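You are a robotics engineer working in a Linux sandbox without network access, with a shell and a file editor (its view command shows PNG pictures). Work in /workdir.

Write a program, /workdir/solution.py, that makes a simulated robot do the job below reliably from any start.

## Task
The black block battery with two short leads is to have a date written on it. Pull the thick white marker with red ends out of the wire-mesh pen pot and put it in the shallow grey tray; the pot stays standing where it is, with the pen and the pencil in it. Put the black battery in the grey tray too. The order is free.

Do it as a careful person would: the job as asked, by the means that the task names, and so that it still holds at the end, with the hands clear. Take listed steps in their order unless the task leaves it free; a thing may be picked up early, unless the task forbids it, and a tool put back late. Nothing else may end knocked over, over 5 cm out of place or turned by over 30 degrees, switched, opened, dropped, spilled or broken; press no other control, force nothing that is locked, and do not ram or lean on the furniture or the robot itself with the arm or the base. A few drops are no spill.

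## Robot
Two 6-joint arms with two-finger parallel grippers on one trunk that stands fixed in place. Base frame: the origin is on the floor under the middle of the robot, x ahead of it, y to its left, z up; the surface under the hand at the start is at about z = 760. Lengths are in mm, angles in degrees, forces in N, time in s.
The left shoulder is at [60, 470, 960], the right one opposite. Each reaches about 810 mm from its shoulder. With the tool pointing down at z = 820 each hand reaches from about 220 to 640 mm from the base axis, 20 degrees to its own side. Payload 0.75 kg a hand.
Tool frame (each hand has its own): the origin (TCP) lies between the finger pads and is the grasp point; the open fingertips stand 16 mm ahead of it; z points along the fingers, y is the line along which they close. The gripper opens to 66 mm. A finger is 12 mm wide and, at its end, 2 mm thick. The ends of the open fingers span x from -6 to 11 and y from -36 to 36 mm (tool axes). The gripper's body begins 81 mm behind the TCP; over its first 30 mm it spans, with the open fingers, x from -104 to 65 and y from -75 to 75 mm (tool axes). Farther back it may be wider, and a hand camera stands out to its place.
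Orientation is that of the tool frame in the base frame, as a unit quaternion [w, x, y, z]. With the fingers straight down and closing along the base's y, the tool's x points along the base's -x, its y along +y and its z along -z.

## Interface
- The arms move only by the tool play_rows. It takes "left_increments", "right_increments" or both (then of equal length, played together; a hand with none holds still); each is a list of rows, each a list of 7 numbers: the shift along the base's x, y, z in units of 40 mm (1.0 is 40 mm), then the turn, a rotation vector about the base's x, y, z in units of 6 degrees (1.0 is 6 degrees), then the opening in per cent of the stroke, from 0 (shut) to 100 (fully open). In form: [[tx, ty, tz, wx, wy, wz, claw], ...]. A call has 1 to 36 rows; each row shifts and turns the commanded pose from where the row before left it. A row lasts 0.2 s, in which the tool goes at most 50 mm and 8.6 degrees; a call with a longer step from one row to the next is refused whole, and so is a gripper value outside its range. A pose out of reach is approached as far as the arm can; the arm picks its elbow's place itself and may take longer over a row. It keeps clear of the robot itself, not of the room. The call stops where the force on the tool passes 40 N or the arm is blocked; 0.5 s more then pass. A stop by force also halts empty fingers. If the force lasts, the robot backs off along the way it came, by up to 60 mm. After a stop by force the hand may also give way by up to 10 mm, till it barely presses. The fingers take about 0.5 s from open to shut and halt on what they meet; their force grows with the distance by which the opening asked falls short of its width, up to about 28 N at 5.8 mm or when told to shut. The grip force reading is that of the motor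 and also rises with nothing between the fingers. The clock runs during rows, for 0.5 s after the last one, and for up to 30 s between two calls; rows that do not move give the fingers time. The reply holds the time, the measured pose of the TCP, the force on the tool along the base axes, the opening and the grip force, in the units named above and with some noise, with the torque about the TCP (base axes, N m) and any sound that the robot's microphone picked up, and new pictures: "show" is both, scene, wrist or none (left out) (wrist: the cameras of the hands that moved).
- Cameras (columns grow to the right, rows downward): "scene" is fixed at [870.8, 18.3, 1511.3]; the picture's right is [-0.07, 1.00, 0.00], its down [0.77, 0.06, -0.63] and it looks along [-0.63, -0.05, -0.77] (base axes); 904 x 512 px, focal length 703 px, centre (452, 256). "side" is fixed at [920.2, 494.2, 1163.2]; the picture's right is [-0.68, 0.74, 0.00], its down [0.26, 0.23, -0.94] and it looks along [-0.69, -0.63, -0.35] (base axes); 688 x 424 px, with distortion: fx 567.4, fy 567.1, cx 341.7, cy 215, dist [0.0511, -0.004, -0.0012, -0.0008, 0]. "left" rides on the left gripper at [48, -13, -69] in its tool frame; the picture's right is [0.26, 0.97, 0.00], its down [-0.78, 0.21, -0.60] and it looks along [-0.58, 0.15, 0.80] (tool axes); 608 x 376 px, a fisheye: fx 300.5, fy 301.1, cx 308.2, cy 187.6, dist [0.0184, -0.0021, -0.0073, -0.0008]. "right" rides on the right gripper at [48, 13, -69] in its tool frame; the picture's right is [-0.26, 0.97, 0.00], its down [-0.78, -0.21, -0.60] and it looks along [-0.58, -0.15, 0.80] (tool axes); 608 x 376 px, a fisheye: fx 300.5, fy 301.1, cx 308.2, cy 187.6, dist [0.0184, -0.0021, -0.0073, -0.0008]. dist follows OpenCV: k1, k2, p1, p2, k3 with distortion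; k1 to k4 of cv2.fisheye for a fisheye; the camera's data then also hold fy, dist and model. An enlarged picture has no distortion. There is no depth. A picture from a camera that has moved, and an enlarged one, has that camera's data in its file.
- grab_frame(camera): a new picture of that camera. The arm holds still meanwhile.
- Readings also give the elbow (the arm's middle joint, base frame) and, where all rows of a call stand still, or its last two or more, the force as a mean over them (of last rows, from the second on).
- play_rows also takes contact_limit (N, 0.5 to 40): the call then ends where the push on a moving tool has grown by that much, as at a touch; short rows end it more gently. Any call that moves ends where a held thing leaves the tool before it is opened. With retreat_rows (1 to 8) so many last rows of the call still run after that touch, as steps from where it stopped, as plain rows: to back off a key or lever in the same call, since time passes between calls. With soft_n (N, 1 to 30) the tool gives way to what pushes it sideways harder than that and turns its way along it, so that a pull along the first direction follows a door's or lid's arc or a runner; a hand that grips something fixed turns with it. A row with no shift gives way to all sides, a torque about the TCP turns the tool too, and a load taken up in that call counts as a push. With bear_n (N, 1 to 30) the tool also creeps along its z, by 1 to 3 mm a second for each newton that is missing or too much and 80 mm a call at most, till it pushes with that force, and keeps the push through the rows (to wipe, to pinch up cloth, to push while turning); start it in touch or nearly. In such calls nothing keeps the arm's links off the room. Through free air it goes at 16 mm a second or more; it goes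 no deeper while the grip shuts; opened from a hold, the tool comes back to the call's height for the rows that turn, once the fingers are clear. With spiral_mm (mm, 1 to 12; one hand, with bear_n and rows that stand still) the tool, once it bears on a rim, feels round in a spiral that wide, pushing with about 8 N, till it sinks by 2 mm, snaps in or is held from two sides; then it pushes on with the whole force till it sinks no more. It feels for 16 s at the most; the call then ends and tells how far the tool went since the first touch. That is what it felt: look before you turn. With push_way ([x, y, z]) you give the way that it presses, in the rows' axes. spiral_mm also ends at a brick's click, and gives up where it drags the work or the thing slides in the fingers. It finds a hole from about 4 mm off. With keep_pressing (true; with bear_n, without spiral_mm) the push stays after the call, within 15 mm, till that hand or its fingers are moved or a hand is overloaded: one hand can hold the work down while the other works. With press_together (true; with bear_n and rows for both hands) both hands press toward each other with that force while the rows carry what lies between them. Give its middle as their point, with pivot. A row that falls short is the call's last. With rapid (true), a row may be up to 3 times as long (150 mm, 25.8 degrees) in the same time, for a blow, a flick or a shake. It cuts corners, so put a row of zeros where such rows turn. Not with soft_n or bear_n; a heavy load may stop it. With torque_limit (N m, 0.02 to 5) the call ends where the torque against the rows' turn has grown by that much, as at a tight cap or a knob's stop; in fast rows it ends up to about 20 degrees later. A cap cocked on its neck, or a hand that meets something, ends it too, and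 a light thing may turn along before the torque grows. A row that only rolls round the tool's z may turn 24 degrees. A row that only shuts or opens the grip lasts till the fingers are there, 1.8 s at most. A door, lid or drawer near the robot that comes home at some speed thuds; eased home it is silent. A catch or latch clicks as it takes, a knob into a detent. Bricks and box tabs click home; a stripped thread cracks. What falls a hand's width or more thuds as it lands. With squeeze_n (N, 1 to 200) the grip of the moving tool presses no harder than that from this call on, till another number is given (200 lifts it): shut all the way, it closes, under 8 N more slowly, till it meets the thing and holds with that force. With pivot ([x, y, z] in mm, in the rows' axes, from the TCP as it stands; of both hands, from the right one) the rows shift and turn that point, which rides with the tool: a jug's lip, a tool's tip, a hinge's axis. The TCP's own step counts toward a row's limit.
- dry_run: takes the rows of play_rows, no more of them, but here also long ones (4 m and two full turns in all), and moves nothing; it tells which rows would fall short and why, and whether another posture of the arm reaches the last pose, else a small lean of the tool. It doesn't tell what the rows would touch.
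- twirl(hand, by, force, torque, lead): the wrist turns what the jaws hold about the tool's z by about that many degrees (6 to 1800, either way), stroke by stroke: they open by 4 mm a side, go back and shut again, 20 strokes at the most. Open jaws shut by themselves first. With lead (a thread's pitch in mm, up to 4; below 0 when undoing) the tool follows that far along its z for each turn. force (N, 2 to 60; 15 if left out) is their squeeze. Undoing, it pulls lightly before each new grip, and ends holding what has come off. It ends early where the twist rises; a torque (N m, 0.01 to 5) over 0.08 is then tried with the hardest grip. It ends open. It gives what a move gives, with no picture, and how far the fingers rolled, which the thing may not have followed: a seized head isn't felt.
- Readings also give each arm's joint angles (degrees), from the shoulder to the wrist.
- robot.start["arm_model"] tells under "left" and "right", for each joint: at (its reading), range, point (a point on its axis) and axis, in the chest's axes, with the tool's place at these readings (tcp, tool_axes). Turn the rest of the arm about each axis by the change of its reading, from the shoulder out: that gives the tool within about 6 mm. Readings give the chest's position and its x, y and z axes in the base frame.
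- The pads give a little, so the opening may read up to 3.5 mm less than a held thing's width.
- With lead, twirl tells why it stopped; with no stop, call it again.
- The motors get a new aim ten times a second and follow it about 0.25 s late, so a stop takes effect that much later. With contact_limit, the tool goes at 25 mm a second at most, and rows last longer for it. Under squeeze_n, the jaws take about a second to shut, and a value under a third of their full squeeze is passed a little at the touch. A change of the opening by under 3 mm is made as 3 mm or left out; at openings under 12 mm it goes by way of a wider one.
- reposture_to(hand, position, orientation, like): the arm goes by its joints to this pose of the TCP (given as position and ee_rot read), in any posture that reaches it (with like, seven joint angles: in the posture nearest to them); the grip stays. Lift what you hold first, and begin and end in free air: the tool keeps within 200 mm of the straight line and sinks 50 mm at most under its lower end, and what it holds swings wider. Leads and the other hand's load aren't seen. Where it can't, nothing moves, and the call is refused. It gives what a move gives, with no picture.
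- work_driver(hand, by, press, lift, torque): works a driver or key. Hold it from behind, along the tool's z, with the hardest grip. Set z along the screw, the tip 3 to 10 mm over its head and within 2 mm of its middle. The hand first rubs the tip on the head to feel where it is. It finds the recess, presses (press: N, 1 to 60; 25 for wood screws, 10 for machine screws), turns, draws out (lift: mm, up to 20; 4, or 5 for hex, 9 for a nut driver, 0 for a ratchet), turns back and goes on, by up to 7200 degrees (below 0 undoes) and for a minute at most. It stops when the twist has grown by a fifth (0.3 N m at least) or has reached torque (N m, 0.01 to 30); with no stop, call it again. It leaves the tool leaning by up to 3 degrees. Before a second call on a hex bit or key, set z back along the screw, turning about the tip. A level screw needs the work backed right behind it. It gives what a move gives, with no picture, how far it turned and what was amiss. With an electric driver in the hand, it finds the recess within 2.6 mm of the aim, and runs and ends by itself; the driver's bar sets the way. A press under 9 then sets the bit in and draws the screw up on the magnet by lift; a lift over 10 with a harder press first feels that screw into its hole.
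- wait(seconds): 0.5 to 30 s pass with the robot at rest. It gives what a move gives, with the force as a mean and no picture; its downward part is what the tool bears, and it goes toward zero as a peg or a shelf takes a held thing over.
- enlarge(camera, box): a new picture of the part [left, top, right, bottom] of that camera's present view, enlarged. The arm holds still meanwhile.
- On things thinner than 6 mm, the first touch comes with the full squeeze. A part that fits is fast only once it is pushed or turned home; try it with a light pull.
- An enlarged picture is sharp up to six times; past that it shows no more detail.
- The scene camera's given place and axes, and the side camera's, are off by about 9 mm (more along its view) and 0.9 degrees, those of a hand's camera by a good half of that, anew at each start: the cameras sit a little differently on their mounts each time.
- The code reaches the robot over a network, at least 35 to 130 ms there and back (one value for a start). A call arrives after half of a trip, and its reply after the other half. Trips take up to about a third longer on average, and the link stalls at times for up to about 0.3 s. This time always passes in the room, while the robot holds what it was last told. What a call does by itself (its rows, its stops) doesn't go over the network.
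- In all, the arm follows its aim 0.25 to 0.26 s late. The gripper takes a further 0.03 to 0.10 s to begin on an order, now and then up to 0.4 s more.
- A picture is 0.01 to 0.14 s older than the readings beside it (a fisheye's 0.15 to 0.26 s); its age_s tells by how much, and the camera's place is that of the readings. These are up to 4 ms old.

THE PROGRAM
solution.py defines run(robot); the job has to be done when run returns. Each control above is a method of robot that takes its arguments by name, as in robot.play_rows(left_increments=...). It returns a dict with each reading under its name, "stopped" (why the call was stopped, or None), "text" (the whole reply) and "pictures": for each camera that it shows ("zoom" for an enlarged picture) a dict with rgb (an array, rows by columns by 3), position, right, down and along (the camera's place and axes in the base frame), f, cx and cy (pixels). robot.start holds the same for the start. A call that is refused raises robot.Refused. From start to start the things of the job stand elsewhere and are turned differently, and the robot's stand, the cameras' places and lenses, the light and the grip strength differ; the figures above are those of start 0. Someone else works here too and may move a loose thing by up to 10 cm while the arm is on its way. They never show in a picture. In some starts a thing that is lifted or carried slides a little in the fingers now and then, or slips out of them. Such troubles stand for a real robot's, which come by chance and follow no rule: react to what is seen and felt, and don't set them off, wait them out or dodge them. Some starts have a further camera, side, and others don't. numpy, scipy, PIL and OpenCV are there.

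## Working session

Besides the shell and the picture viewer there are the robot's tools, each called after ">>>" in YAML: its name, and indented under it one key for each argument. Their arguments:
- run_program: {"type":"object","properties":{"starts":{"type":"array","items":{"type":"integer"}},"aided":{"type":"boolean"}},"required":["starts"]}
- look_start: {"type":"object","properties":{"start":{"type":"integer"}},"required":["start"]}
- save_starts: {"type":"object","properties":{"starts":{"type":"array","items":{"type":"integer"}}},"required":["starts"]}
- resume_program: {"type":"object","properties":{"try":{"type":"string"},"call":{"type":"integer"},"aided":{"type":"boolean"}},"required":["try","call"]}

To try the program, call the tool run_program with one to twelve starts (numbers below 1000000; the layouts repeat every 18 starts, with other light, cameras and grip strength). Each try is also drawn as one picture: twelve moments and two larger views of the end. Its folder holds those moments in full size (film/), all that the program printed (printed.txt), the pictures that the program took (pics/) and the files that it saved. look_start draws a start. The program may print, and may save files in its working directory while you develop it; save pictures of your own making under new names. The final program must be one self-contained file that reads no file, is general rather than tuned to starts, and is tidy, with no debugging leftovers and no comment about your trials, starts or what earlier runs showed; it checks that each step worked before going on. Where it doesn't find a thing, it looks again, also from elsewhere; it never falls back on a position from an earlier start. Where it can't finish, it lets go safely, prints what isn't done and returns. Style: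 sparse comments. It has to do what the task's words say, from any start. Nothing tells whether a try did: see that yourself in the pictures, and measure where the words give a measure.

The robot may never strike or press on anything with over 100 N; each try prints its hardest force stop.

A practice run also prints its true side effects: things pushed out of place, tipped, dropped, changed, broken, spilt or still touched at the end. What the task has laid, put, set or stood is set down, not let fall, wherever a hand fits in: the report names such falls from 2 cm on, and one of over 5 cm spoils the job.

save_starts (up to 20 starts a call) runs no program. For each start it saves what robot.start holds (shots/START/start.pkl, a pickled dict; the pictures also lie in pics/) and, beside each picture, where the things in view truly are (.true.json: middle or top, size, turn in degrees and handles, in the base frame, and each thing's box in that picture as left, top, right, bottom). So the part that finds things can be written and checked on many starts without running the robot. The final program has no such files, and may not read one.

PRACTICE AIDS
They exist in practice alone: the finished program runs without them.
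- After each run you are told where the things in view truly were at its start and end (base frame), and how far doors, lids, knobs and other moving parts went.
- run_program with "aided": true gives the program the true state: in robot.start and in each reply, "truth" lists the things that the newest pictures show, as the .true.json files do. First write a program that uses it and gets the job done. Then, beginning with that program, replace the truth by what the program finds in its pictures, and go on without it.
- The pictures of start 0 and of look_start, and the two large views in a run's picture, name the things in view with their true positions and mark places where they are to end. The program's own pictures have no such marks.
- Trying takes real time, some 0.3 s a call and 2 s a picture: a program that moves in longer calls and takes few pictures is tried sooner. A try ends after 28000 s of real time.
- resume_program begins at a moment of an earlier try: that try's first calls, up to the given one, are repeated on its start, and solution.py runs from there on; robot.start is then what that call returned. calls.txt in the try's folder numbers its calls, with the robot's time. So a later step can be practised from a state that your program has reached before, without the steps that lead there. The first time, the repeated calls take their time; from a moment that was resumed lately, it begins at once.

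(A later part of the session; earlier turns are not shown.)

>>> run_program:
  starts: [1,2,3,4,5,6]
  aided: true

```text
start 1: the program ran to its end; ended at 455 s after 232 calls; force stops 0; side effects: none; picture: runs/011_start1/film.png
truly, at the start (base frame, mm): marker pen middle [522.0, 17.0, 831.0], turned 17.0 degrees; parts tray top [451.0, 217.0, 764.0], turned -99.0 degrees; torch battery middle [449.0, -176.0, 770.0], turned 107.0 degrees; pen middle [519.0, -28.0, 835.0], turned 92.0 degrees; pencil middle [548.0, -16.0, 849.0], turned 151.0 degrees; parts tray middle [451.0, 217.0, 772.0], turned -99.0 degrees; pen pot middle [520.0, 0.0, 809.0], turned -90.0 degrees; treble knob middle [649.0, 152.0, 771.0], turned to 50.0 degrees (shut -135.0, open 135.0); stylus middle [620.0, -300.0, 764.0], turned 75.0 degrees; bass knob middle [654.0, 133.0, 771.0], turned to -0.0 degrees (shut -135.0, open 135.0); volume knob middle [658.0, 114.0, 771.0], turned to 70.0 degrees (shut 0.0, open 270.0); torch tail cap middle [670.0, 320.0, 844.0], turned -90.0 degrees; pocket torch switch middle [655.0, 320.0, 802.0], slid to -0.0 (shut 0.0, open 6.0); torch reflector middle [711.0, -157.0, 777.0], turned -58.0 degrees
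truly, at the end (base frame, mm): marker pen middle [522.0, 17.0, 831.0], turned 17.0 degrees; parts tray top [451.0, 217.0, 764.0], turned -99.0 degrees; torch battery middle [481.0, 191.0, 774.0], turned -7.0 degrees; block battery middle [605.0, -479.0, 768.0], turned 82.0 degrees; stylus middle [620.0, -300.0, 764.0], turned 75.0 degrees
truly, parts that move: treble knob turns from -135 (shut) to 135 (open) degrees: 50 at the start, 50 to 50 on the way, 50 at the end; bass knob turns from -135 (shut) to 135 (open) degrees: -0 at the start, -0 to -0 on the way, -0 at the end; volume knob turns from 0 (shut) to 270 (open) degrees: 70 at the start, 70 to 70 on the way, 70 at the end; pocket torch switch slides from 0 (shut) to 6 (open) mm: -0 at the start, -0 to -0 on the way, -0 at the end; cell tester sliding contact slides from 0 (shut) to 12 (open) mm: 0 at the start, 0 to 0 on the way, 0 at the end; red clip jaw turns from 0 (shut) to 14 (open) degrees: -0 at the start, -0 to -0 on the way, -0 at the end; small black clip jaw turns from 0 (shut) to 14 (open) degrees: -0 at the start, -0 to -0 on the way, -0 at the end; torch slide switch slides from 0 (shut) to 4 (open) mm: 0 at the start, 0 to 0 on the way, 0 at the end
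5 38.3]
   [215] t416.6 left at [519.1  23.  878.8] err [ 0.2  2.  -0.1] [ 0.1 -0.1 -0.1] F [-14.8, 9.8, 4.3] w 47.9 sl 60.0 
[216] track marker(515,-5,814 yaw-162 el90 s0.67) [ -4.  -19.5 -16.5] [ 0. -0.  0.]
Trying again: the marker is not before the fingers
   [217] t418.6 left at [519.1  23.2 878.4] err [-0.1  0.3 -8.5] [0.4 0.8 0.1] F [-8.4, 4.3, -0.3] w 63.9 sl 60.0 
   [218] t420.5 left at [521.1  65.4 945.9] err [ 1.8 -5.1 -9. ] [ 0.2  0.7 -0.1] F [17.7, -10.6, -5.4] w 63.9 sl 78.0 
[218] travel left [521.  65. 946.] [  60.  720. 1030.] 805.0 ([[291.0, 393.0, 988.0]], 0)
   [219] t427.1 left at [  60.7  718.  1053.4] err [ 0.7 -2.1 23.3] [-2.4 -1.3 -1.9] F [0.7, -9.6, -4.7] w 63.9 sl 39.0 
[222] seen scene tray(455,212,772 yaw82 el-0 s0.97) pot(526,-4,809 yaw-0 el0 s0.86) marker(528,12,832 yaw-163 el90 s0.63) battery(475,180,770 yaw-5 el0 s0.89)
[222] plan left cost 27 38 tray [528.  19. 877.] z [ 0.   -0.9  -0.44] y [-1.  0. -0.]
[222] travel left [  61.  718. 1053.] [528. 111. 939.] 774.0 ([[294.0, 415.0, 996.0]], 0)
   [223] t436.5 left at [525.1 118.2 933.6] err [-2.7  7.  -5.2] [ 2.1  1.  -0.1] F [-16.1, 5.5, 2.2] w 63.9 sl 79.0 
[224] seek marker(634,54,873 yaw-163 el90 s0.20) marker(611,64,846 yaw-163 el90 s0.00) marker(519,14,828 yaw-164 el90 s1.00) marker(525,64,790 yaw-162 el90 s0.18)
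[224] plan left cost 35 46 tray [519.  20. 877.] z [ 0.   -0.9  -0.44] y [-1.  0. -0.]
   [225] t440.3 left at [518.9  85.7 912.1] err [-0.2 -2.   2.4] [-0.2  0.2 -0.1] F [-6.4, 4.4, 3.9] w 47.9 sl 74.0 
   [226] t441.4 left at [519.4  56.5 891.2] err [ 0.2  0.2 -3.1] [ 0.2 -0.1 -0.4] F [-14.5, 8.4, 4.4] w 47.9 sl 73.0 
[227] track marker(519,14,830 yaw-165 el90 s1.00) [-0.5  0.6  1.6] [-0. -0. -0.]
[227] miss [ 4.1  0.8 37.5]
   [228] t444.5 left at [518.6  22.  878.1] err [-0.   1.1 -0.3] [0.1 0.1 0.2] F [-14.9, 10.4, 5.1] w 47.9 sl 60.0 
[229] track marker(515,-5,814 yaw-162 el90 s0.69) [ -3.8 -19.3 -15.9] [ 0. -0.  0.]
Trying again: the marker is not before the fingers
   [230] t446.4 left at [518.9  22.5 877.4] err [ 0.2  0.6 -8.8] [0.4 0.7 0.3] F [2.1, -0.8, -2.1] w 63.9 sl 60.0 
   [231] t448.4 left at [519.9  66.  943.2] err [  1.2  -3.9 -10.7] [ 0.3  0.7 -0. ] F [14.2, -8.8, -6.3] w 63.9 sl 78.0 
[231] travel left [520.  66. 943.] [  60.  720. 1030.] 804.0 ([[290.0, 393.0, 987.0]], 0)
   [232] t455.0 left at [  61.7  717.8 1056.8] err [ 1.7 -2.3 26.7] [-2.5 -0.9 -1.9] F [1.6, -10.2, -5.4] w 63.9 sl 40.0 
Not done: the tray does not hold the marker.

start 2: the program ran to its end; ended at 220 s after 136 calls; force stops 0; side effects: none; picture: runs/011_start2/film.png
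truly, at the start (base frame, mm): marker pen middle [472.0, -34.0, 831.0], turned 17.0 degrees; parts tray top [389.0, 122.0, 764.0], turned -102.0 degrees; torch battery middle [385.0, -205.0, 770.0], turned 159.0 degrees; pen middle [469.0, -78.0, 835.0], turned 92.0 degrees; parts tray middle [389.0, 122.0, 772.0], turned -102.0 degrees; pencil middle [498.0, -66.0, 849.0], turned 151.0 degrees; pen pot middle [470.0, -50.0, 809.0], turned -90.0 degrees; treble knob middle [599.0, 102.0, 771.0], turned to 50.0 degrees (shut -135.0, open 135.0); bass knob middle [604.0, 83.0, 771.0], turned to -0.0 degrees (shut -135.0, open 135.0); volume knob middle [608.0, 64.0, 771.0], turned to 70.0 degrees (shut 0.0, open 270.0); torch tail cap middle [620.0, 270.0, 844.0], turned -90.0 degrees; pocket torch switch middle [605.0, 270.0, 802.0], slid to -0.0 (shut 0.0, open 6.0); amplifier middle [657.0, 95.0, 770.0], turned 102.0 degrees; pocket torch middle [620.0, 270.0, 798.0], turned -90.0 degrees; phone middle [651.0, -14.0, 764.0], turned -78.0 degrees; stylus middle [570.0, -351.0, 764.0], turned 75.0 degrees
truly, at the end (base frame, mm): marker pen middle [372.0, 122.0, 774.0], turned -104.0 degrees; parts tray top [392.0, 122.0, 764.0], turned -102.0 degrees; torch battery middle [408.0, 113.0, 774.0], turned 26.0 degrees; sponge middle [420.0, 650.0, 776.0]; stylus middle [570.0, -351.0, 764.0], turned 75.0 degrees; block battery middle [555.0, -529.0, 768.0], turned 82.0 degrees; cell tester sliding contact middle [640.0, 445.0, 790.0], slid to 0.0 (shut 0.0, open 12.0); torch tail cap middle [620.0, 270.0, 844.0], turned -90.0 degrees; pocket torch switch middle [605.0, 270.0, 802.0], slid to -0.0 (shut 0.0, open 6.0); pen middle [469.0, -78.0, 835.0], turned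 92.0 degrees; cell tray middle [635.0, 575.0, 767.0], turned -90.0 degrees; pencil middle [498.0, -66.0, 849.0], turned 151.0 degrees; cell tester middle [660.0, 405.0, 776.0], turned -90.0 degrees; pocket torch middle [620.0, 270.0, 798.0], turned -90.0 degrees; rechargeable cell middle [661.0, 542.0, 771.0], turned -83.0 degrees; parts tray middle [392.0, 122.0, 772.0], turned -102.0 degrees
truly, parts that move: treble knob turns from -135 (shut) to 135 (open) degrees: 50 at the start, 50 to 50 on the way, 50 at the end; bass knob turns from -135 (shut) to 135 (open) degrees: -0 at the start, -0 to -0 on the way, -0 at the end; volume knob turns from 0 (shut) to 270 (open) degrees: 70 at the start, 70 to 70 on the way, 70 at the end; pocket torch switch slides from 0 (shut) to 6 (open) mm: -0 at the start, -0 to -0 on the way, -0 at the end; red clip jaw turns from 0 (shut) to 14 (open) degrees: -0 at the start, -0 to -0 on the way, -0 at the end; cell tester sliding contact slides from 0 (shut) to 12 (open) mm: 0 at the start, 0 to 0 on the way, 0 at the end; phone power button slides from 0 (shut) to 0 (open) mm: -0 at the start, -0 to -0 on the way, -0 at the end; torch slide switch slides from 0 (shut) to 4 (open) mm: 0 at the start, 0 to 0 on the way, 0 at the end
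16.  128.7] [-6.7 46.3 80.8] F [24.5, -8.0, 1.3] w 15.4 sl 43.0 
      TRUE marker pen [352. 131. 842.] yaw -108.0 tilt 110
   [119] t200.1 left at [365.9 176.2 855.1] err [-4.   4.8 20.2] [ 4.   1.3 -1.4] F [13.5, -8.3, -3.8] w 15.6 sl 81.0 
      TRUE marker pen [360. 121. 839.] yaw -107.0 tilt 105
   [120] t201.2 left at [371.9 168.4 848. ] err [ 2.  -3.  13.1] [-1.  -1.7 -0.5] F [2.0, -2.6, 6.1] w 15.6 sl 68.0 
      TRUE marker pen [358. 125. 826.] yaw -107.0 tilt 107
   [121] t202.2 left at [369.7 171.4 835.5] err [-0.2 -0.   0.6] [-0.1 -0.2 -0.4] F [-2.7, 0.9, 3.0] w 15.6 sl 68.0 
[122] tray tray(390,116,771 yaw79 el1 s0.89) [ 9.8 -2.3 -1.9] [ 0.6 -0.1  0.4]
[122] goal [379. 169. 785.] [367. 121. 774.] z [-0.09 -0.36 -0.93] 57.0
      TRUE marker pen [363. 123. 815.] yaw -106.0 tilt 108
   [123] t203.9 left at [374.9 169.6 824.5] err [-4.4  0.5 -2.4] [ 0.5  0.6 -0.1] F [-10.1, 6.6, 3.1] w 15.6 sl 68.0 
      TRUE marker pen [368. 122. 817.] yaw -106.0 tilt 107
   [124] t204.9 left at [379.7 169.5 826.4] err [ 0.4  0.4 -0.5] [-0.   0.   0.2] F [-9.1, 4.7, 3.9] w 15.6 sl 67.0 
      TRUE marker pen [372. 120. 802.] yaw -106.0 tilt 107
   [125] t206.2 left at [382.8 167.5 811.5] err [ 3.5 -1.6  2.6] [-0.2 -0.4  0.3] F [-1.0, -0.5, 5.2] w 15.6 sl 63.0 
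      TRUE marker pen [369. 122. 775.] yaw -105.0 tilt 107
   [126] t208.9 left at [380.2 169.1 780.4] err [0.9 0.  2.5] [-0.3 -0.3  0.3] F [-3.4, 1.4, 0.2] w 15.6 sl 55.0 stopped in row 6 (left hand): the force on the tool changed by as much as was asked; the commanded pose now li
[126] above -4.5
      TRUE marker pen [375. 122. 774.] yaw -105.0 tilt 136
      TRUE parts tray [392. 122. 772.] yaw -102.0 tilt 0
   [127] t210.6 left at [377.9 171.4 780.6] err [-2.3  2.3 -7.8] [ 0.8  0.8 -0.1] F [0.4, -0.5, -6.9] w 30.8 sl 57.0 
      TRUE marker pen [372. 122. 774.] yaw -104.0 tilt 126
   [128] t212.6 left at [382.8 185.  865.3] err [ 0.3 -2.6 -3.7] [ 0.2  0.4 -0.2] F [-0.8, -1.4, -8.9] w 30.8 sl 82.0 
[128] travel left [383. 185. 865.] [ 310.  470. 1030.] 337.0 ([[346.0, 327.0, 948.0]], 0)
   [129] t217.4 left at [ 316.5  466.2 1040.5] err [ 6.6 -3.7 10.5] [ 2.3  0.8 -1. ] F [1.4, -1.5, -8.0] w 30.8 sl 77.0 
[133] seen scene tray(394,112,772 yaw78 el-0 s0.91) pot(473,-57,809 yaw3 el-0 s0.67) marker(370,117,768 yaw72 el5 s0.32) battery(404,94,770 yaw27 el0 s0.86)
[136] seen side tray(386,126,772 yaw78 el-0 s0.88) pot(464,-51,809 yaw-1 el-0 s0.94) marker(362,110,769 yaw77 el-1 s0.76)
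Both lie in the tray.

start 3: the program ran to its end; ended at 235 s after 143 calls; force stops 0; side effects: none; picture: runs/011_start3/film.png
truly, at the start (base frame, mm): marker pen middle [472.0, -33.0, 831.0], turned 17.0 degrees; parts tray top [383.0, 161.0, 764.0], turned -23.0 degrees; torch battery middle [482.0, -218.0, 770.0], turned 14.0 degrees; pen middle [469.0, -78.0, 835.0], turned 92.0 degrees; pencil middle [498.0, -66.0, 849.0], turned 151.0 degrees; pen pot middle [470.0, -50.0, 809.0], turned -90.0 degrees; parts tray middle [383.0, 161.0, 772.0], turned -23.0 degrees; torch tail cap middle [620.0, 270.0, 844.0], turned -90.0 degrees; treble knob middle [599.0, 102.0, 771.0], turned to 50.0 degrees (shut -135.0, open 135.0); bass knob middle [604.0, 83.0, 771.0], turned to -0.0 degrees (shut -135.0, open 135.0); volume knob middle [608.0, 64.0, 771.0], turned to 70.0 degrees (shut 0.0, open 270.0); pocket torch middle [620.0, 270.0, 798.0], turned -90.0 degrees; torch reflector middle [661.0, -207.0, 777.0], turned -58.0 degrees; stylus middle [570.0, -350.0, 764.0], turned 75.0 degrees; phone middle [651.0, -13.0, 764.0], turned -78.0 degrees; amplifier middle [657.0, 95.0, 770.0], turned 103.0 degrees
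truly, at the end (base frame, mm): marker pen middle [392.0, 179.0, 773.0], turned 153.0 degrees; parts tray top [383.0, 161.0, 764.0], turned -23.0 degrees; torch battery middle [390.0, 133.0, 774.0], turned -111.0 degrees; rechargeable cell middle [605.0, 542.0, 771.0], turned -91.0 degrees; stylus middle [570.0, -350.0, 764.0], turned 75.0 degrees; rechargeable cell middle [605.0, 610.0, 771.0], turned -95.0 degrees; block battery middle [555.0, -529.0, 768.0], turned 82.0 degrees; cell tester sliding contact middle [640.0, 445.0, 790.0], slid to 0.0 (shut 0.0, open 12.0); pen middle [469.0, -78.0, 835.0], turned 92.0 degrees; cell tray middle [635.0, 575.0, 767.0], turned -90.0 degrees; pencil middle [498.0, -66.0, 849.0], turned 151.0 degrees; rechargeable cell middle [661.0, 542.0, 771.0], turned -83.0 degrees; glass fuse middle [556.0, -610.0, 763.0], turned -75.0 degrees; rechargeable cell middle [661.0, 610.0, 771.0], turned -87.0 degrees; torch tail cap middle [620.0, 270.0, 844.0], turned -90.0 degrees
truly, parts that move: treble knob turns from -135 (shut) to 135 (open) degrees: 50 at the start, 50 to 50 on the way, 50 at the end; bass knob turns from -135 (shut) to 135 (open) degrees: -0 at the start, -0 to -0 on the way, -0 at the end; volume knob turns from 0 (shut) to 270 (open) degrees: 70 at the start, 70 to 70 on the way, 70 at the end; red clip jaw turns from 0 (shut) to 14 (open) degrees: -0 at the start, -0 to -0 on the way, -0 at the end; torch slide switch slides from 0 (shut) to 4 (open) mm: 0 at the start, 0 to 0 on the way, 0 at the end; pocket torch switch slides from 0 (shut) to 6 (open) mm: -0 at the start, -0 to -0 on the way, -0 at the end; cell tester sliding contact slides from 0 (shut) to 12 (open) mm: 0 at the start, 0 to 0 on the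 way, 0 at the end
 -1.9] [ 0.2 -0.1 -0.1] F [19.2, -15.8, -2.8] w 15.4 sl 22.0 
      TRUE marker pen [398. 184. 814.] yaw 151.0 tilt 121
   [128] t217.8 left at [450.  155.7 819.7] err [ 2.6 -2.8 13.6] [-1.1 -1.1  0.2] F [0.6, -1.1, 2.4] w 15.4 sl 23.0 
      TRUE marker pen [396. 185. 807.] yaw 151.0 tilt 121
   [129] t219.1 left at [448.7 157.  812.6] err [ 1.3 -1.5 37.5] [-0.7 -0.7  0.3] F [-12.9, 9.8, -2.7] w 15.4 sl 23.0 stopped in row 3 (left hand): the force on the tool changed by as much as was asked; the commanded pose now li
      TRUE marker pen [397. 185. 811.] yaw 150.0 tilt 121
   [130] t220.1 left at [449.4 156.3 816.8] err [ 2.  -2.2 41.7] [-0.7 -0.6  0.2] F [3.6, -2.0, -0.2] w 15.4 sl 22.0 stopped in row 2 (left hand): the force on the tool changed by as much as was asked; the commanded pose now li
[130] above 34.7
      TRUE marker pen [393. 190. 821.] yaw 150.0 tilt 122
   [131] t221.0 left at [445.3 161.2 824.3] err [-2.1  2.7 -7.8] [1.  0.9 0.2] F [-3.2, 2.5, -4.3] w 15.4 sl 20.0 
Trying again: no place was found for the marker
      TRUE marker pen [397. 186. 816.] yaw 150.0 tilt 122
   [132] t222.4 left at [449.3 158.  820.6] err [ 4.  -3.2 17.1] [-0.9 -1.3  0.1] F [0.0, -0.8, 4.9] w 15.4 sl 21.0 
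      TRUE marker pen [395. 188. 788.] yaw 151.0 tilt 122
   [133] t224.4 left at [446.7 160.2 795.2] err [ 1.4 -1.  22.7] [-0.3 -0.3 -0.1] F [-17.0, 12.2, -0.8] w 15.4 sl 21.0 stopped in row 5 (left hand): the force on the tool changed by as much as was asked; the commanded pose now li
      TRUE marker pen [394. 189. 790.] yaw 150.0 tilt 122
   [134] t225.4 left at [445.9 160.7 795.9] err [ 0.6 -0.5 23.4] [-0.2 -0.1 -0.2] F [-16.3, 12.5, -0.7] w 15.4 sl 22.0 stopped in row 2 (left hand): the force on the tool changed by as much as was asked; the commanded pose now li
[134] above 16.4
      TRUE marker pen [392. 179. 773.] yaw 153.0 tilt 179
   [135] t226.6 left at [444.4 161.7 799.1] err [-1.5  1.  -4.8] [0.6 0.7 0. ] F [-11.7, 9.9, -2.9] w 31.4 sl 21.0 
   [136] t228.1 left at [461.1 149.2 882.2] err [-0.6 -2.1 -4.6] [-0.8 -0.9 -0.2] F [-8.4, 5.4, 1.1] w 31.4 sl -5.0 
[136] travel left [461. 149. 882.] [ 302.  535. 1030.] 442.0 ([[381.0, 342.0, 956.0]], 0)
   [137] t232.2 left at [ 307.   535.1 1028.4] err [ 5.2  0.6 -1.8] [-0.3  0.5  0.1] F [11.5, 1.6, -0.8] w 31.4 sl 82.0 
[143] seen scene tray(373,172,772 yaw156 el-0 s0.69) pot(455,-44,809 yaw1 el0 s0.77) marker(380,189,772 yaw-30 el-3 s0.88) battery(369,151,770 yaw70 el0 s0.74)
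Both lie in the tray.

start 4: the program ran to its end; ended at 134 s after 93 calls; force stops 0; side effects: none; picture: runs/011_start4/film.png
truly, at the start (base frame, mm): marker pen middle [422.0, -83.0, 831.0], turned 17.0 degrees; parts tray top [391.0, 143.0, 764.0], turned 167.0 degrees; torch battery middle [452.0, -188.0, 770.0], turned -140.0 degrees; parts tray middle [391.0, 143.0, 772.0], turned 167.0 degrees; pen middle [419.0, -128.0, 835.0], turned 92.0 degrees; pencil middle [448.0, -116.0, 849.0], turned 151.0 degrees; torch tail cap middle [570.0, 220.0, 844.0], turned -90.0 degrees; pen pot middle [420.0, -100.0, 809.0], turned -90.0 degrees; pocket torch switch middle [555.0, 220.0, 802.0], slid to -0.0 (shut 0.0, open 6.0); treble knob middle [549.0, 52.0, 771.0], turned to 50.0 degrees (shut -135.0, open 135.0); pocket torch middle [570.0, 220.0, 798.0], turned -90.0 degrees; bass knob middle [554.0, 33.0, 771.0], turned to -0.0 degrees (shut -135.0, open 135.0); volume knob middle [558.0, 14.0, 771.0], turned to 70.0 degrees (shut 0.0, open 270.0); amplifier middle [607.0, 45.0, 770.0], turned 102.0 degrees; amplifier power plug middle [663.0, 81.0, 770.0], turned 102.0 degrees; phone middle [601.0, -64.0, 764.0], turned -78.0 degrees
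truly, at the end (base frame, mm): marker pen middle [403.0, 157.0, 774.0], turned 158.0 degrees; parts tray top [391.0, 143.0, 764.0], turned 167.0 degrees; torch battery middle [368.0, 125.0, 774.0], turned -99.0 degrees; sponge middle [370.0, 600.0, 776.0]; block battery middle [505.0, -579.0, 768.0], turned 82.0 degrees; stylus middle [520.0, -401.0, 764.0], turned 75.0 degrees; rechargeable cell middle [555.0, 560.0, 771.0], turned -95.0 degrees; rechargeable cell middle [555.0, 492.0, 771.0], turned -91.0 degrees; glass fuse middle [506.0, -660.0, 763.0], turned -75.0 degrees; cell tray middle [585.0, 525.0, 767.0], turned -90.0 degrees; circuit board middle [605.0, -495.0, 767.0], turned -84.0 degrees; red probe middle [562.0, -616.0, 765.0], turned 90.0 degrees; cell tester sliding contact middle [590.0, 395.0, 790.0], slid to 0.0 (shut 0.0, open 12.0); rechargeable cell middle [611.0, 560.0, 771.0], turned -87.0 degrees; rechargeable cell middle [611.0, 492.0, 771.0], turned -83.0 degrees; pen middle [414.0, -122.0, 835.0], turned 96.0 degrees
truly, parts that move: pocket torch switch slides from 0 (shut) to 6 (open) mm: -0 at the start, -0 to -0 on the way, -0 at the end; treble knob turns from -135 (shut) to 135 (open) degrees: 50 at the start, 50 to 50 on the way, 50 at the end; bass knob turns from -135 (shut) to 135 (open) degrees: -0 at the start, -0 to -0 on the way, -0 at the end; volume knob turns from 0 (shut) to 270 (open) degrees: 70 at the start, 70 to 70 on the way, 70 at the end; cell tester sliding contact slides from 0 (shut) to 12 (open) mm: 0 at the start, 0 to 0 on the way, 0 at the end; phone power button slides from 0 (shut) to 0 (open) mm: -0 at the start, -0 to -0 on the way, -0 at the end; red clip jaw turns from 0 (shut) to 14 (open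) degrees: -0 at the start, -0 to -0 on the way, -0 at the end; phone volume down button slides from 0 (shut) to 0 (open) mm: -0 at the start, -0 to -0 on the way, -0 at the end
06. 156. 806.] yaw 159.0 tilt 120
   [77] t115.6 left at [452.3 137.5 814.9] err [ 2.  -1.4 40.7] [-0.7 -1.   0.3] F [-9.6, 7.2, -2.2] w 15.0 sl 29.0 stopped in row 3 (left hand): the force on the tool changed by as much as was asked; the commanded pose now li
      TRUE marker pen [406. 155. 808.] yaw 159.0 tilt 120
   [78] t116.8 left at [452.6 137.  816.8] err [ 2.3 -1.9 42.6] [-0.7 -1.   0.5] F [7.9, -6.7, 1.4] w 15.0 sl 29.0 stopped in row 3 (left hand): the force on the tool changed by as much as was asked; the commanded pose now li
[78] above 35.6
      TRUE marker pen [404. 158. 823.] yaw 158.0 tilt 121
   [79] t117.8 left at [450.4 139.5 830. ] err [ 0.1  0.6 -1.2] [0.4 0.5 0.1] F [-19.6, 14.0, -1.7] w 15.0 sl 25.0 
Trying again: no place was found for the marker
      TRUE marker pen [406. 156. 804.] yaw 158.0 tilt 120
   [80] t119.3 left at [452.6 137.6 812.1] err [ 2.2 -1.9 10. ] [-0.6 -0.8  0.1] F [4.3, -3.5, 3.8] w 15.0 sl 27.0 
      TRUE marker pen [402. 159. 781.] yaw 158.0 tilt 121
   [81] t121.0 left at [448.3 140.2 788. ] err [-2.1  0.7 16.9] [-0.   0.4  0.1] F [2.6, -2.2, -4.0] w 15.0 sl 29.0 stopped in row 4 (left hand): the force on the tool changed by as much as was asked; the commanded pose now li
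   [82] t121.9 left at [448.8 139.9 790.4] err [-1.6  0.4 19.3] [-0.   0.4  0. ] F [2.9, -3.0, 2.0] w 15.0 sl 28.0 stopped in row 2 (left hand): the force on the tool changed by as much as was asked; the commanded pose now li
[82] above 12.3
      TRUE marker pen [403. 157. 774.] yaw 158.0 tilt 126
   [83] t123.1 left at [449.4 140.1 794.2] err [ 0.6  0.2 -4.2] [ 0.2  0.2 -0. ] F [-8.1, 5.6, -1.4] w 31.0 sl 27.0 
   [84] t125.0 left at [466.2 132.2 891. ] err [ 2.9 -2.5  8. ] [-0.2 -0.9 -0.5] F [-25.8, 18.9, -3.0] w 31.0 sl -0.0 
[84] travel left [466. 132. 891.] [ 310.  470. 1030.] 397.0 ([[388.0, 301.0, 961.0]], 0)
   [85] t128.9 left at [ 314.5  469.  1032.1] err [ 4.4 -1.1  2. ] [-0.3  0.5  0. ] F [13.1, -1.5, 5.4] w 31.0 sl 81.0 
[90] seen scene tray(376,144,772 yaw168 el-0 s0.83) pot(403,-96,809 yaw-2 el0 s0.66) marker(389,159,770 yaw-23 el-4 s0.73) battery(344,133,770 yaw82 el0 s0.54)
[92] seen side tray(388,138,772 yaw168 el-0 s0.95) pot(414,-98,809 yaw3 el0 s0.75) battery(353,133,770 yaw82 el0 s0.95)
[92] travel left [ 314.  469. 1032.] [ 302.  535. 1030.] 67.0 ([[308.0, 502.0, 1031.0]], 0)
   [93] t134.0 left at [ 301.2  533.8 1030.7] err [-0.4 -1.   0.6] [-0.1  0.2 -0.3] F [12.1, 1.9, 4.7] w 31.0 sl 82.0 
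Both lie in the tray.

start 5: the program ran to its end; ended at 131 s after 81 calls; force stops 0; side effects: none; picture: runs/011_start5/film.png
truly, at the start (base frame, mm): marker pen middle [422.0, -83.0, 831.0], turned 17.0 degrees; parts tray top [331.0, 86.0, 764.0], turned 174.0 degrees; torch battery middle [446.0, -185.0, 770.0], turned -150.0 degrees; pen middle [419.0, -128.0, 835.0], turned 92.0 degrees; pencil middle [448.0, -116.0, 849.0], turned 151.0 degrees; parts tray middle [331.0, 86.0, 772.0], turned 174.0 degrees; pen pot middle [420.0, -100.0, 809.0], turned -90.0 degrees; torch tail cap middle [570.0, 220.0, 844.0], turned -90.0 degrees; treble knob middle [549.0, 52.0, 771.0], turned to 50.0 degrees (shut -135.0, open 135.0); bass knob middle [554.0, 33.0, 771.0], turned to -0.0 degrees (shut -135.0, open 135.0); pocket torch switch middle [555.0, 220.0, 802.0], slid to -0.0 (shut 0.0, open 6.0); volume knob middle [558.0, 14.0, 771.0], turned to 70.0 degrees (shut 0.0, open 270.0); pocket torch middle [570.0, 220.0, 798.0], turned -90.0 degrees; amplifier middle [607.0, 45.0, 770.0], turned 102.0 degrees; phone middle [601.0, -64.0, 764.0], turned -78.0 degrees; amplifier power plug middle [663.0, 81.0, 770.0], turned 102.0 degrees
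truly, at the end (base frame, mm): marker pen middle [317.0, 55.0, 774.0], turned -177.0 degrees; parts tray top [331.0, 79.0, 764.0], turned 174.0 degrees; torch battery middle [338.0, 92.0, 774.0], turned -156.0 degrees; stylus middle [520.0, -401.0, 764.0], turned 75.0 degrees; block battery middle [505.0, -579.0, 768.0], turned 82.0 degrees; glass fuse middle [506.0, -660.0, 763.0], turned -75.0 degrees; torch tail cap middle [570.0, 220.0, 844.0], turned -90.0 degrees; circuit board middle [605.0, -495.0, 767.0], turned -84.0 degrees; pen middle [419.0, -128.0, 835.0], turned 92.0 degrees; red probe middle [562.0, -616.0, 765.0], turned 90.0 degrees; cell tester middle [610.0, 355.0, 776.0], turned -90.0 degrees; pocket torch switch middle [555.0, 220.0, 802.0], slid to -0.0 (shut 0.0, open 6.0); pencil middle [448.0, -116.0, 849.0], turned 151.0 degrees; pocket torch middle [570.0, 220.0, 798.0], turned -90.0 degrees; black probe middle [612.0, -616.0, 766.0], turned 90.0 degrees
truly, parts that move: treble knob turns from -135 (shut) to 135 (open) degrees: 50 at the start, 50 to 50 on the way, 50 at the end; bass knob turns from -135 (shut) to 135 (open) degrees: -0 at the start, -0 to -0 on the way, -0 at the end; pocket torch switch slides from 0 (shut) to 6 (open) mm: -0 at the start, -0 to -0 on the way, -0 at the end; volume knob turns from 0 (shut) to 270 (open) degrees: 70 at the start, 70 to 70 on the way, 70 at the end; cell tester sliding contact slides from 0 (shut) to 12 (open) mm: 0 at the start, 0 to 0 on the way, 0 at the end; red clip jaw turns from 0 (shut) to 14 (open) degrees: -0 at the start, -0 to -0 on the way, -0 at the end
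en [427. -90. 949.] yaw 21.0 tilt 91
   [64] t97.9 left at [ 431.7  -80.4 1000.8] err [ 2.2 -2.3 -0.1] [0.1 0.1 0. ] F [-0.9, 0.2, -8.9] w 15.6 sl 36.0 
[64] travel left [ 432.  -80. 1001.] [380.  77. 834.] 1377.0 ([[486.0, 159.0, 978.0]], 360)
      TRUE marker pen [493.  98. 990.] yaw -69.0 tilt 157
   [65] t103.5 left at [ 481.1  142.1 1011.6] err [101.5  64.7 177.2] [ 29.   30.4 111.7] F [-21.2, 9.2, -5.9] w 15.6 sl 13.0 
      TRUE marker pen [335.  85. 852.] yaw 176.0 tilt 129
   [66] t108.9 left at [379.7  82.3 872.5] err [ 0.1  4.9 38.1] [ 0.6 -2.2 -2.7] F [1.0, 1.1, 3.9] w 15.6 sl 34.0 
      TRUE marker pen [331.  78. 813.] yaw 178.0 tilt 129
   [67] t110.1 left at [377.   77.  831.2] err [-2.6 -0.4 -3.2] [ 0.4  0.4 -0.8] F [-9.2, 8.4, 2.6] w 15.6 sl 34.0 
[68] tray tray(322,84,773 yaw174 el1 s0.76) [-14.8 -17.    0.5] [-1.1  1.1  1. ]
[68] goal [365.  61. 784.] [320.  60. 775.] z [-0.37 -0.01 -0.93] 36.0
      TRUE marker pen [322.  61. 808.] yaw -180.0 tilt 128
   [69] t112.2 left at [368.1  61.6 826.8] err [2.9 0.4 0.4] [-0.2 -0.6  0.1] F [4.3, -3.8, 3.9] w 15.6 sl 37.0 
      TRUE marker pen [319.  59. 792.] yaw -179.0 tilt 128
   [70] t113.6 left at [364.3  60.1 810.8] err [-0.9 -1.1  2.4] [-0.1 -0.2  0.5] F [3.2, -1.9, 4.6] w 15.6 sl 37.0 
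      TRUE marker pen [318.  60. 774.] yaw -179.0 tilt 129
   [71] t115.9 left at [364.4  61.  783.2] err [-0.8 -0.2  5.8] [-0.6  0.1  0.2] F [5.8, -6.1, 1.2] w 15.6 sl 35.0 stopped in row 6 (left hand): the force on the tool changed by as much as was asked; the commanded pose now li
[71] above -1.2
      TRUE marker pen [318.  54. 774.] yaw -179.0 tilt 126
      TRUE torch battery [338.  92. 774.] yaw -156.0 tilt 0
      TRUE parts tray [331.  79. 772.] yaw 174.0 tilt 0
   [72] t117.1 left at [363.   62.5 784. ] err [-1.4  1.5 -7.2] [ 0.4  0.3 -0.2] F [3.9, -3.4, -4.1] w 30.4 sl 35.0 
   [73] t119.1 left at [378.6  62.5 860.9] err [ -1.9  -0.4 -11.4] [ 0.9  1.1 -0.1] F [-1.7, 1.6, -8.0] w 30.4 sl 23.0 
[73] travel left [379.  62. 861.] [ 310.  470. 1030.] 446.0 ([[344.0, 266.0, 946.0]], 0)
   [74] t126.6 left at [ 319.1  461.9 1054.2] err [ 9.1 -7.9 24.1] [ 2.3  3.7 -1.1] F [12.3, -1.7, 2.3] w 30.4 sl 67.0 
[79] seen scene tray(320,107,773 yaw173 el-0 s0.64) pot(407,-83,809 yaw-2 el-0 s0.75) marker(305,72,774 yaw2 el-0 s0.84) battery(329,117,770 yaw25 el0 s0.71)
[81] seen side tray(342,73,772 yaw174 el-0 s0.86) pot(426,-105,809 yaw4 el-0 s0.64) battery(343,100,770 yaw25 el-0 s0.98)
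Both lie in the tray.

start 6: the program ran to its end; ended at 161 s after 99 calls; force stops 0; side effects: none; picture: runs/011_start6/film.png
truly, at the start (base frame, mm): marker pen middle [472.0, 16.0, 831.0], turned 17.0 degrees; parts tray top [387.0, 215.0, 764.0], turned -58.0 degrees; torch battery middle [435.0, -149.0, 770.0], turned -129.0 degrees; parts tray middle [387.0, 215.0, 772.0], turned -58.0 degrees; pencil middle [498.0, -16.0, 849.0], turned 151.0 degrees; pen middle [469.0, -28.0, 835.0], turned 92.0 degrees; pen pot middle [470.0, 0.0, 809.0], turned -90.0 degrees; treble knob middle [599.0, 152.0, 771.0], turned to 50.0 degrees (shut -135.0, open 135.0); torch tail cap middle [620.0, 320.0, 844.0], turned -90.0 degrees; bass knob middle [604.0, 133.0, 771.0], turned to -0.0 degrees (shut -135.0, open 135.0); volume knob middle [608.0, 114.0, 771.0], turned to 70.0 degrees (shut 0.0, open 270.0); pocket torch switch middle [605.0, 320.0, 802.0], slid to -0.0 (shut 0.0, open 6.0); pocket torch middle [620.0, 320.0, 798.0], turned -90.0 degrees; amplifier middle [657.0, 145.0, 770.0], turned 102.0 degrees; phone middle [651.0, 36.0, 764.0], turned -78.0 degrees; amplifier power plug middle [713.0, 181.0, 770.0], turned 102.0 degrees
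truly, at the end (base frame, mm): marker pen middle [405.0, 236.0, 773.0], turned 113.0 degrees; parts tray top [393.0, 217.0, 764.0], turned -57.0 degrees; torch battery middle [367.0, 227.0, 774.0], turned 27.0 degrees; sponge middle [420.0, 700.0, 776.0]; rechargeable cell middle [605.0, 592.0, 771.0], turned -91.0 degrees; rechargeable cell middle [605.0, 660.0, 771.0], turned -95.0 degrees
truly, parts that move: treble knob turns from -135 (shut) to 135 (open) degrees: 50 at the start, 50 to 50 on the way, 50 at the end; bass knob turns from -135 (shut) to 135 (open) degrees: -0 at the start, -0 to -0 on the way, -0 at the end; volume knob turns from 0 (shut) to 270 (open) degrees: 70 at the start, 70 to 70 on the way, 70 at the end; pocket torch switch slides from 0 (shut) to 6 (open) mm: -0 at the start, -0 to -0 on the way, -0 at the end; cell tester sliding contact slides from 0 (shut) to 12 (open) mm: 0 at the start, 0 to 0 on the way, 0 at the end; red clip jaw turns from 0 (shut) to 14 (open) degrees: -0 at the start, -0 to -0 on the way, -0 at the end
      TRUE marker pen [472.  11. 926.] yaw -19.0 tilt 91
   [82] t137.9 left at [472.3  14.  972.8] err [ 1.4 -1.9 -1.3] [ 0.1  0.  -0.1] F [-1.3, -0.4, -8.7] w 15.6 sl 37.0 
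      TRUE marker pen [471.  12. 957.] yaw -23.0 tilt 91
   [83] t139.2 left at [ 471.2   14.9 1003.8] err [ 0.3 -1.   6. ] [-0.3 -0.5  0.1] F [26.3, -15.5, -1.3] w 15.6 sl 34.0 
[83] travel left [ 471.   15. 1004.] [420. 187. 835.] 1257.0 ([[446.0, 261.0, 919.0]], 0)
      TRUE marker pen [395. 238. 853.] yaw 111.0 tilt 125
   [84] t143.8 left at [415.4 191.4 862.1] err [-4.9  4.  27.4] [-0.4 -0.2 -2.9] F [-15.2, 15.1, -0.3] w 15.6 sl 18.0 
      TRUE marker pen [395. 234. 827.] yaw 113.0 tilt 125
   [85] t144.9 left at [417.8 187.8 834.7] err [-2.5  0.4 -0. ] [ 0.4  0.4 -0.4] F [-14.8, 12.6, 2.8] w 15.6 sl 15.0 
[86] tray tray(385,224,771 yaw121 el1 s0.62) [ 4.3  2.6 -1.2] [ 0.9  0.2 -1. ]
[86] goal [424. 189. 785.] [406. 236. 775.] z [-0.14  0.35 -0.93] 15.0
      TRUE marker pen [402. 234. 819.] yaw 113.0 tilt 125
   [87] t146.7 left at [424.6 188.1 828.4] err [ 0.6 -1.2  1.7] [-0.5 -0.4  0.6] F [-2.3, 2.1, 4.5] w 15.6 sl 16.0 
      TRUE marker pen [404. 235. 801.] yaw 112.0 tilt 125
   [88] t148.1 left at [426.4 189.4 809.9] err [2.4 0.1 1.2] [-0.2  0.  -0.2] F [0.9, -2.1, 4.4] w 15.6 sl 16.0 
      TRUE marker pen [404. 235. 776.] yaw 113.0 tilt 125
   [89] t150.3 left at [426.7 189.4 782.6] err [2.7 0.1 4.9] [-0.1 -0.4  0.3] F [1.4, -2.0, 1.6] w 15.3 sl 15.0 stopped in row 6 (left hand): the force on the tool changed by as much as was asked; the commanded pose now li
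[89] above -2.1
      TRUE marker pen [405. 236. 773.] yaw 113.0 tilt 144
      TRUE torch battery [367. 227. 774.] yaw 27.0 tilt 0
      TRUE parts tray [393. 217. 772.] yaw -57.0 tilt 0
   [90] t151.5 left at [424.3 190.9 783.9] err [-2.4  1.5 -6.7] [0.6 0.7 0.1] F [6.6, -6.2, -3.4] w 31.3 sl 15.0 
   [91] t153.4 left at [431.3 177.1 863.9] err [ 0.3  2.6 -8.3] [0.6 0.7 0.1] F [-1.3, 1.5, -8.0] w 31.3 sl 17.0 
[91] travel left [431. 177. 864.] [ 277.  595. 1030.] 476.0 ([[354.0, 386.0, 947.0]], 0)
   [92] t157.7 left at [ 280.4  588.8 1047.4] err [ 3.8 -6.2 17.4] [-3.   3.1  0.4] F [-1.5, -2.1, -7.9] w 31.3 sl 68.0 
[97] seen scene tray(388,233,772 yaw123 el0 s0.94) pot(467,6,809 yaw-3 el0 s0.74) marker(401,256,770 yaw-66 el-2 s0.70) battery(358,235,770 yaw30 el0 s0.58)
[99] seen side tray(409,208,772 yaw123 el-0 s0.81) pot(478,-5,809 yaw-2 el-0 s0.69) battery(373,208,770 yaw25 el-0 s0.97)
Both lie in the tray.
```

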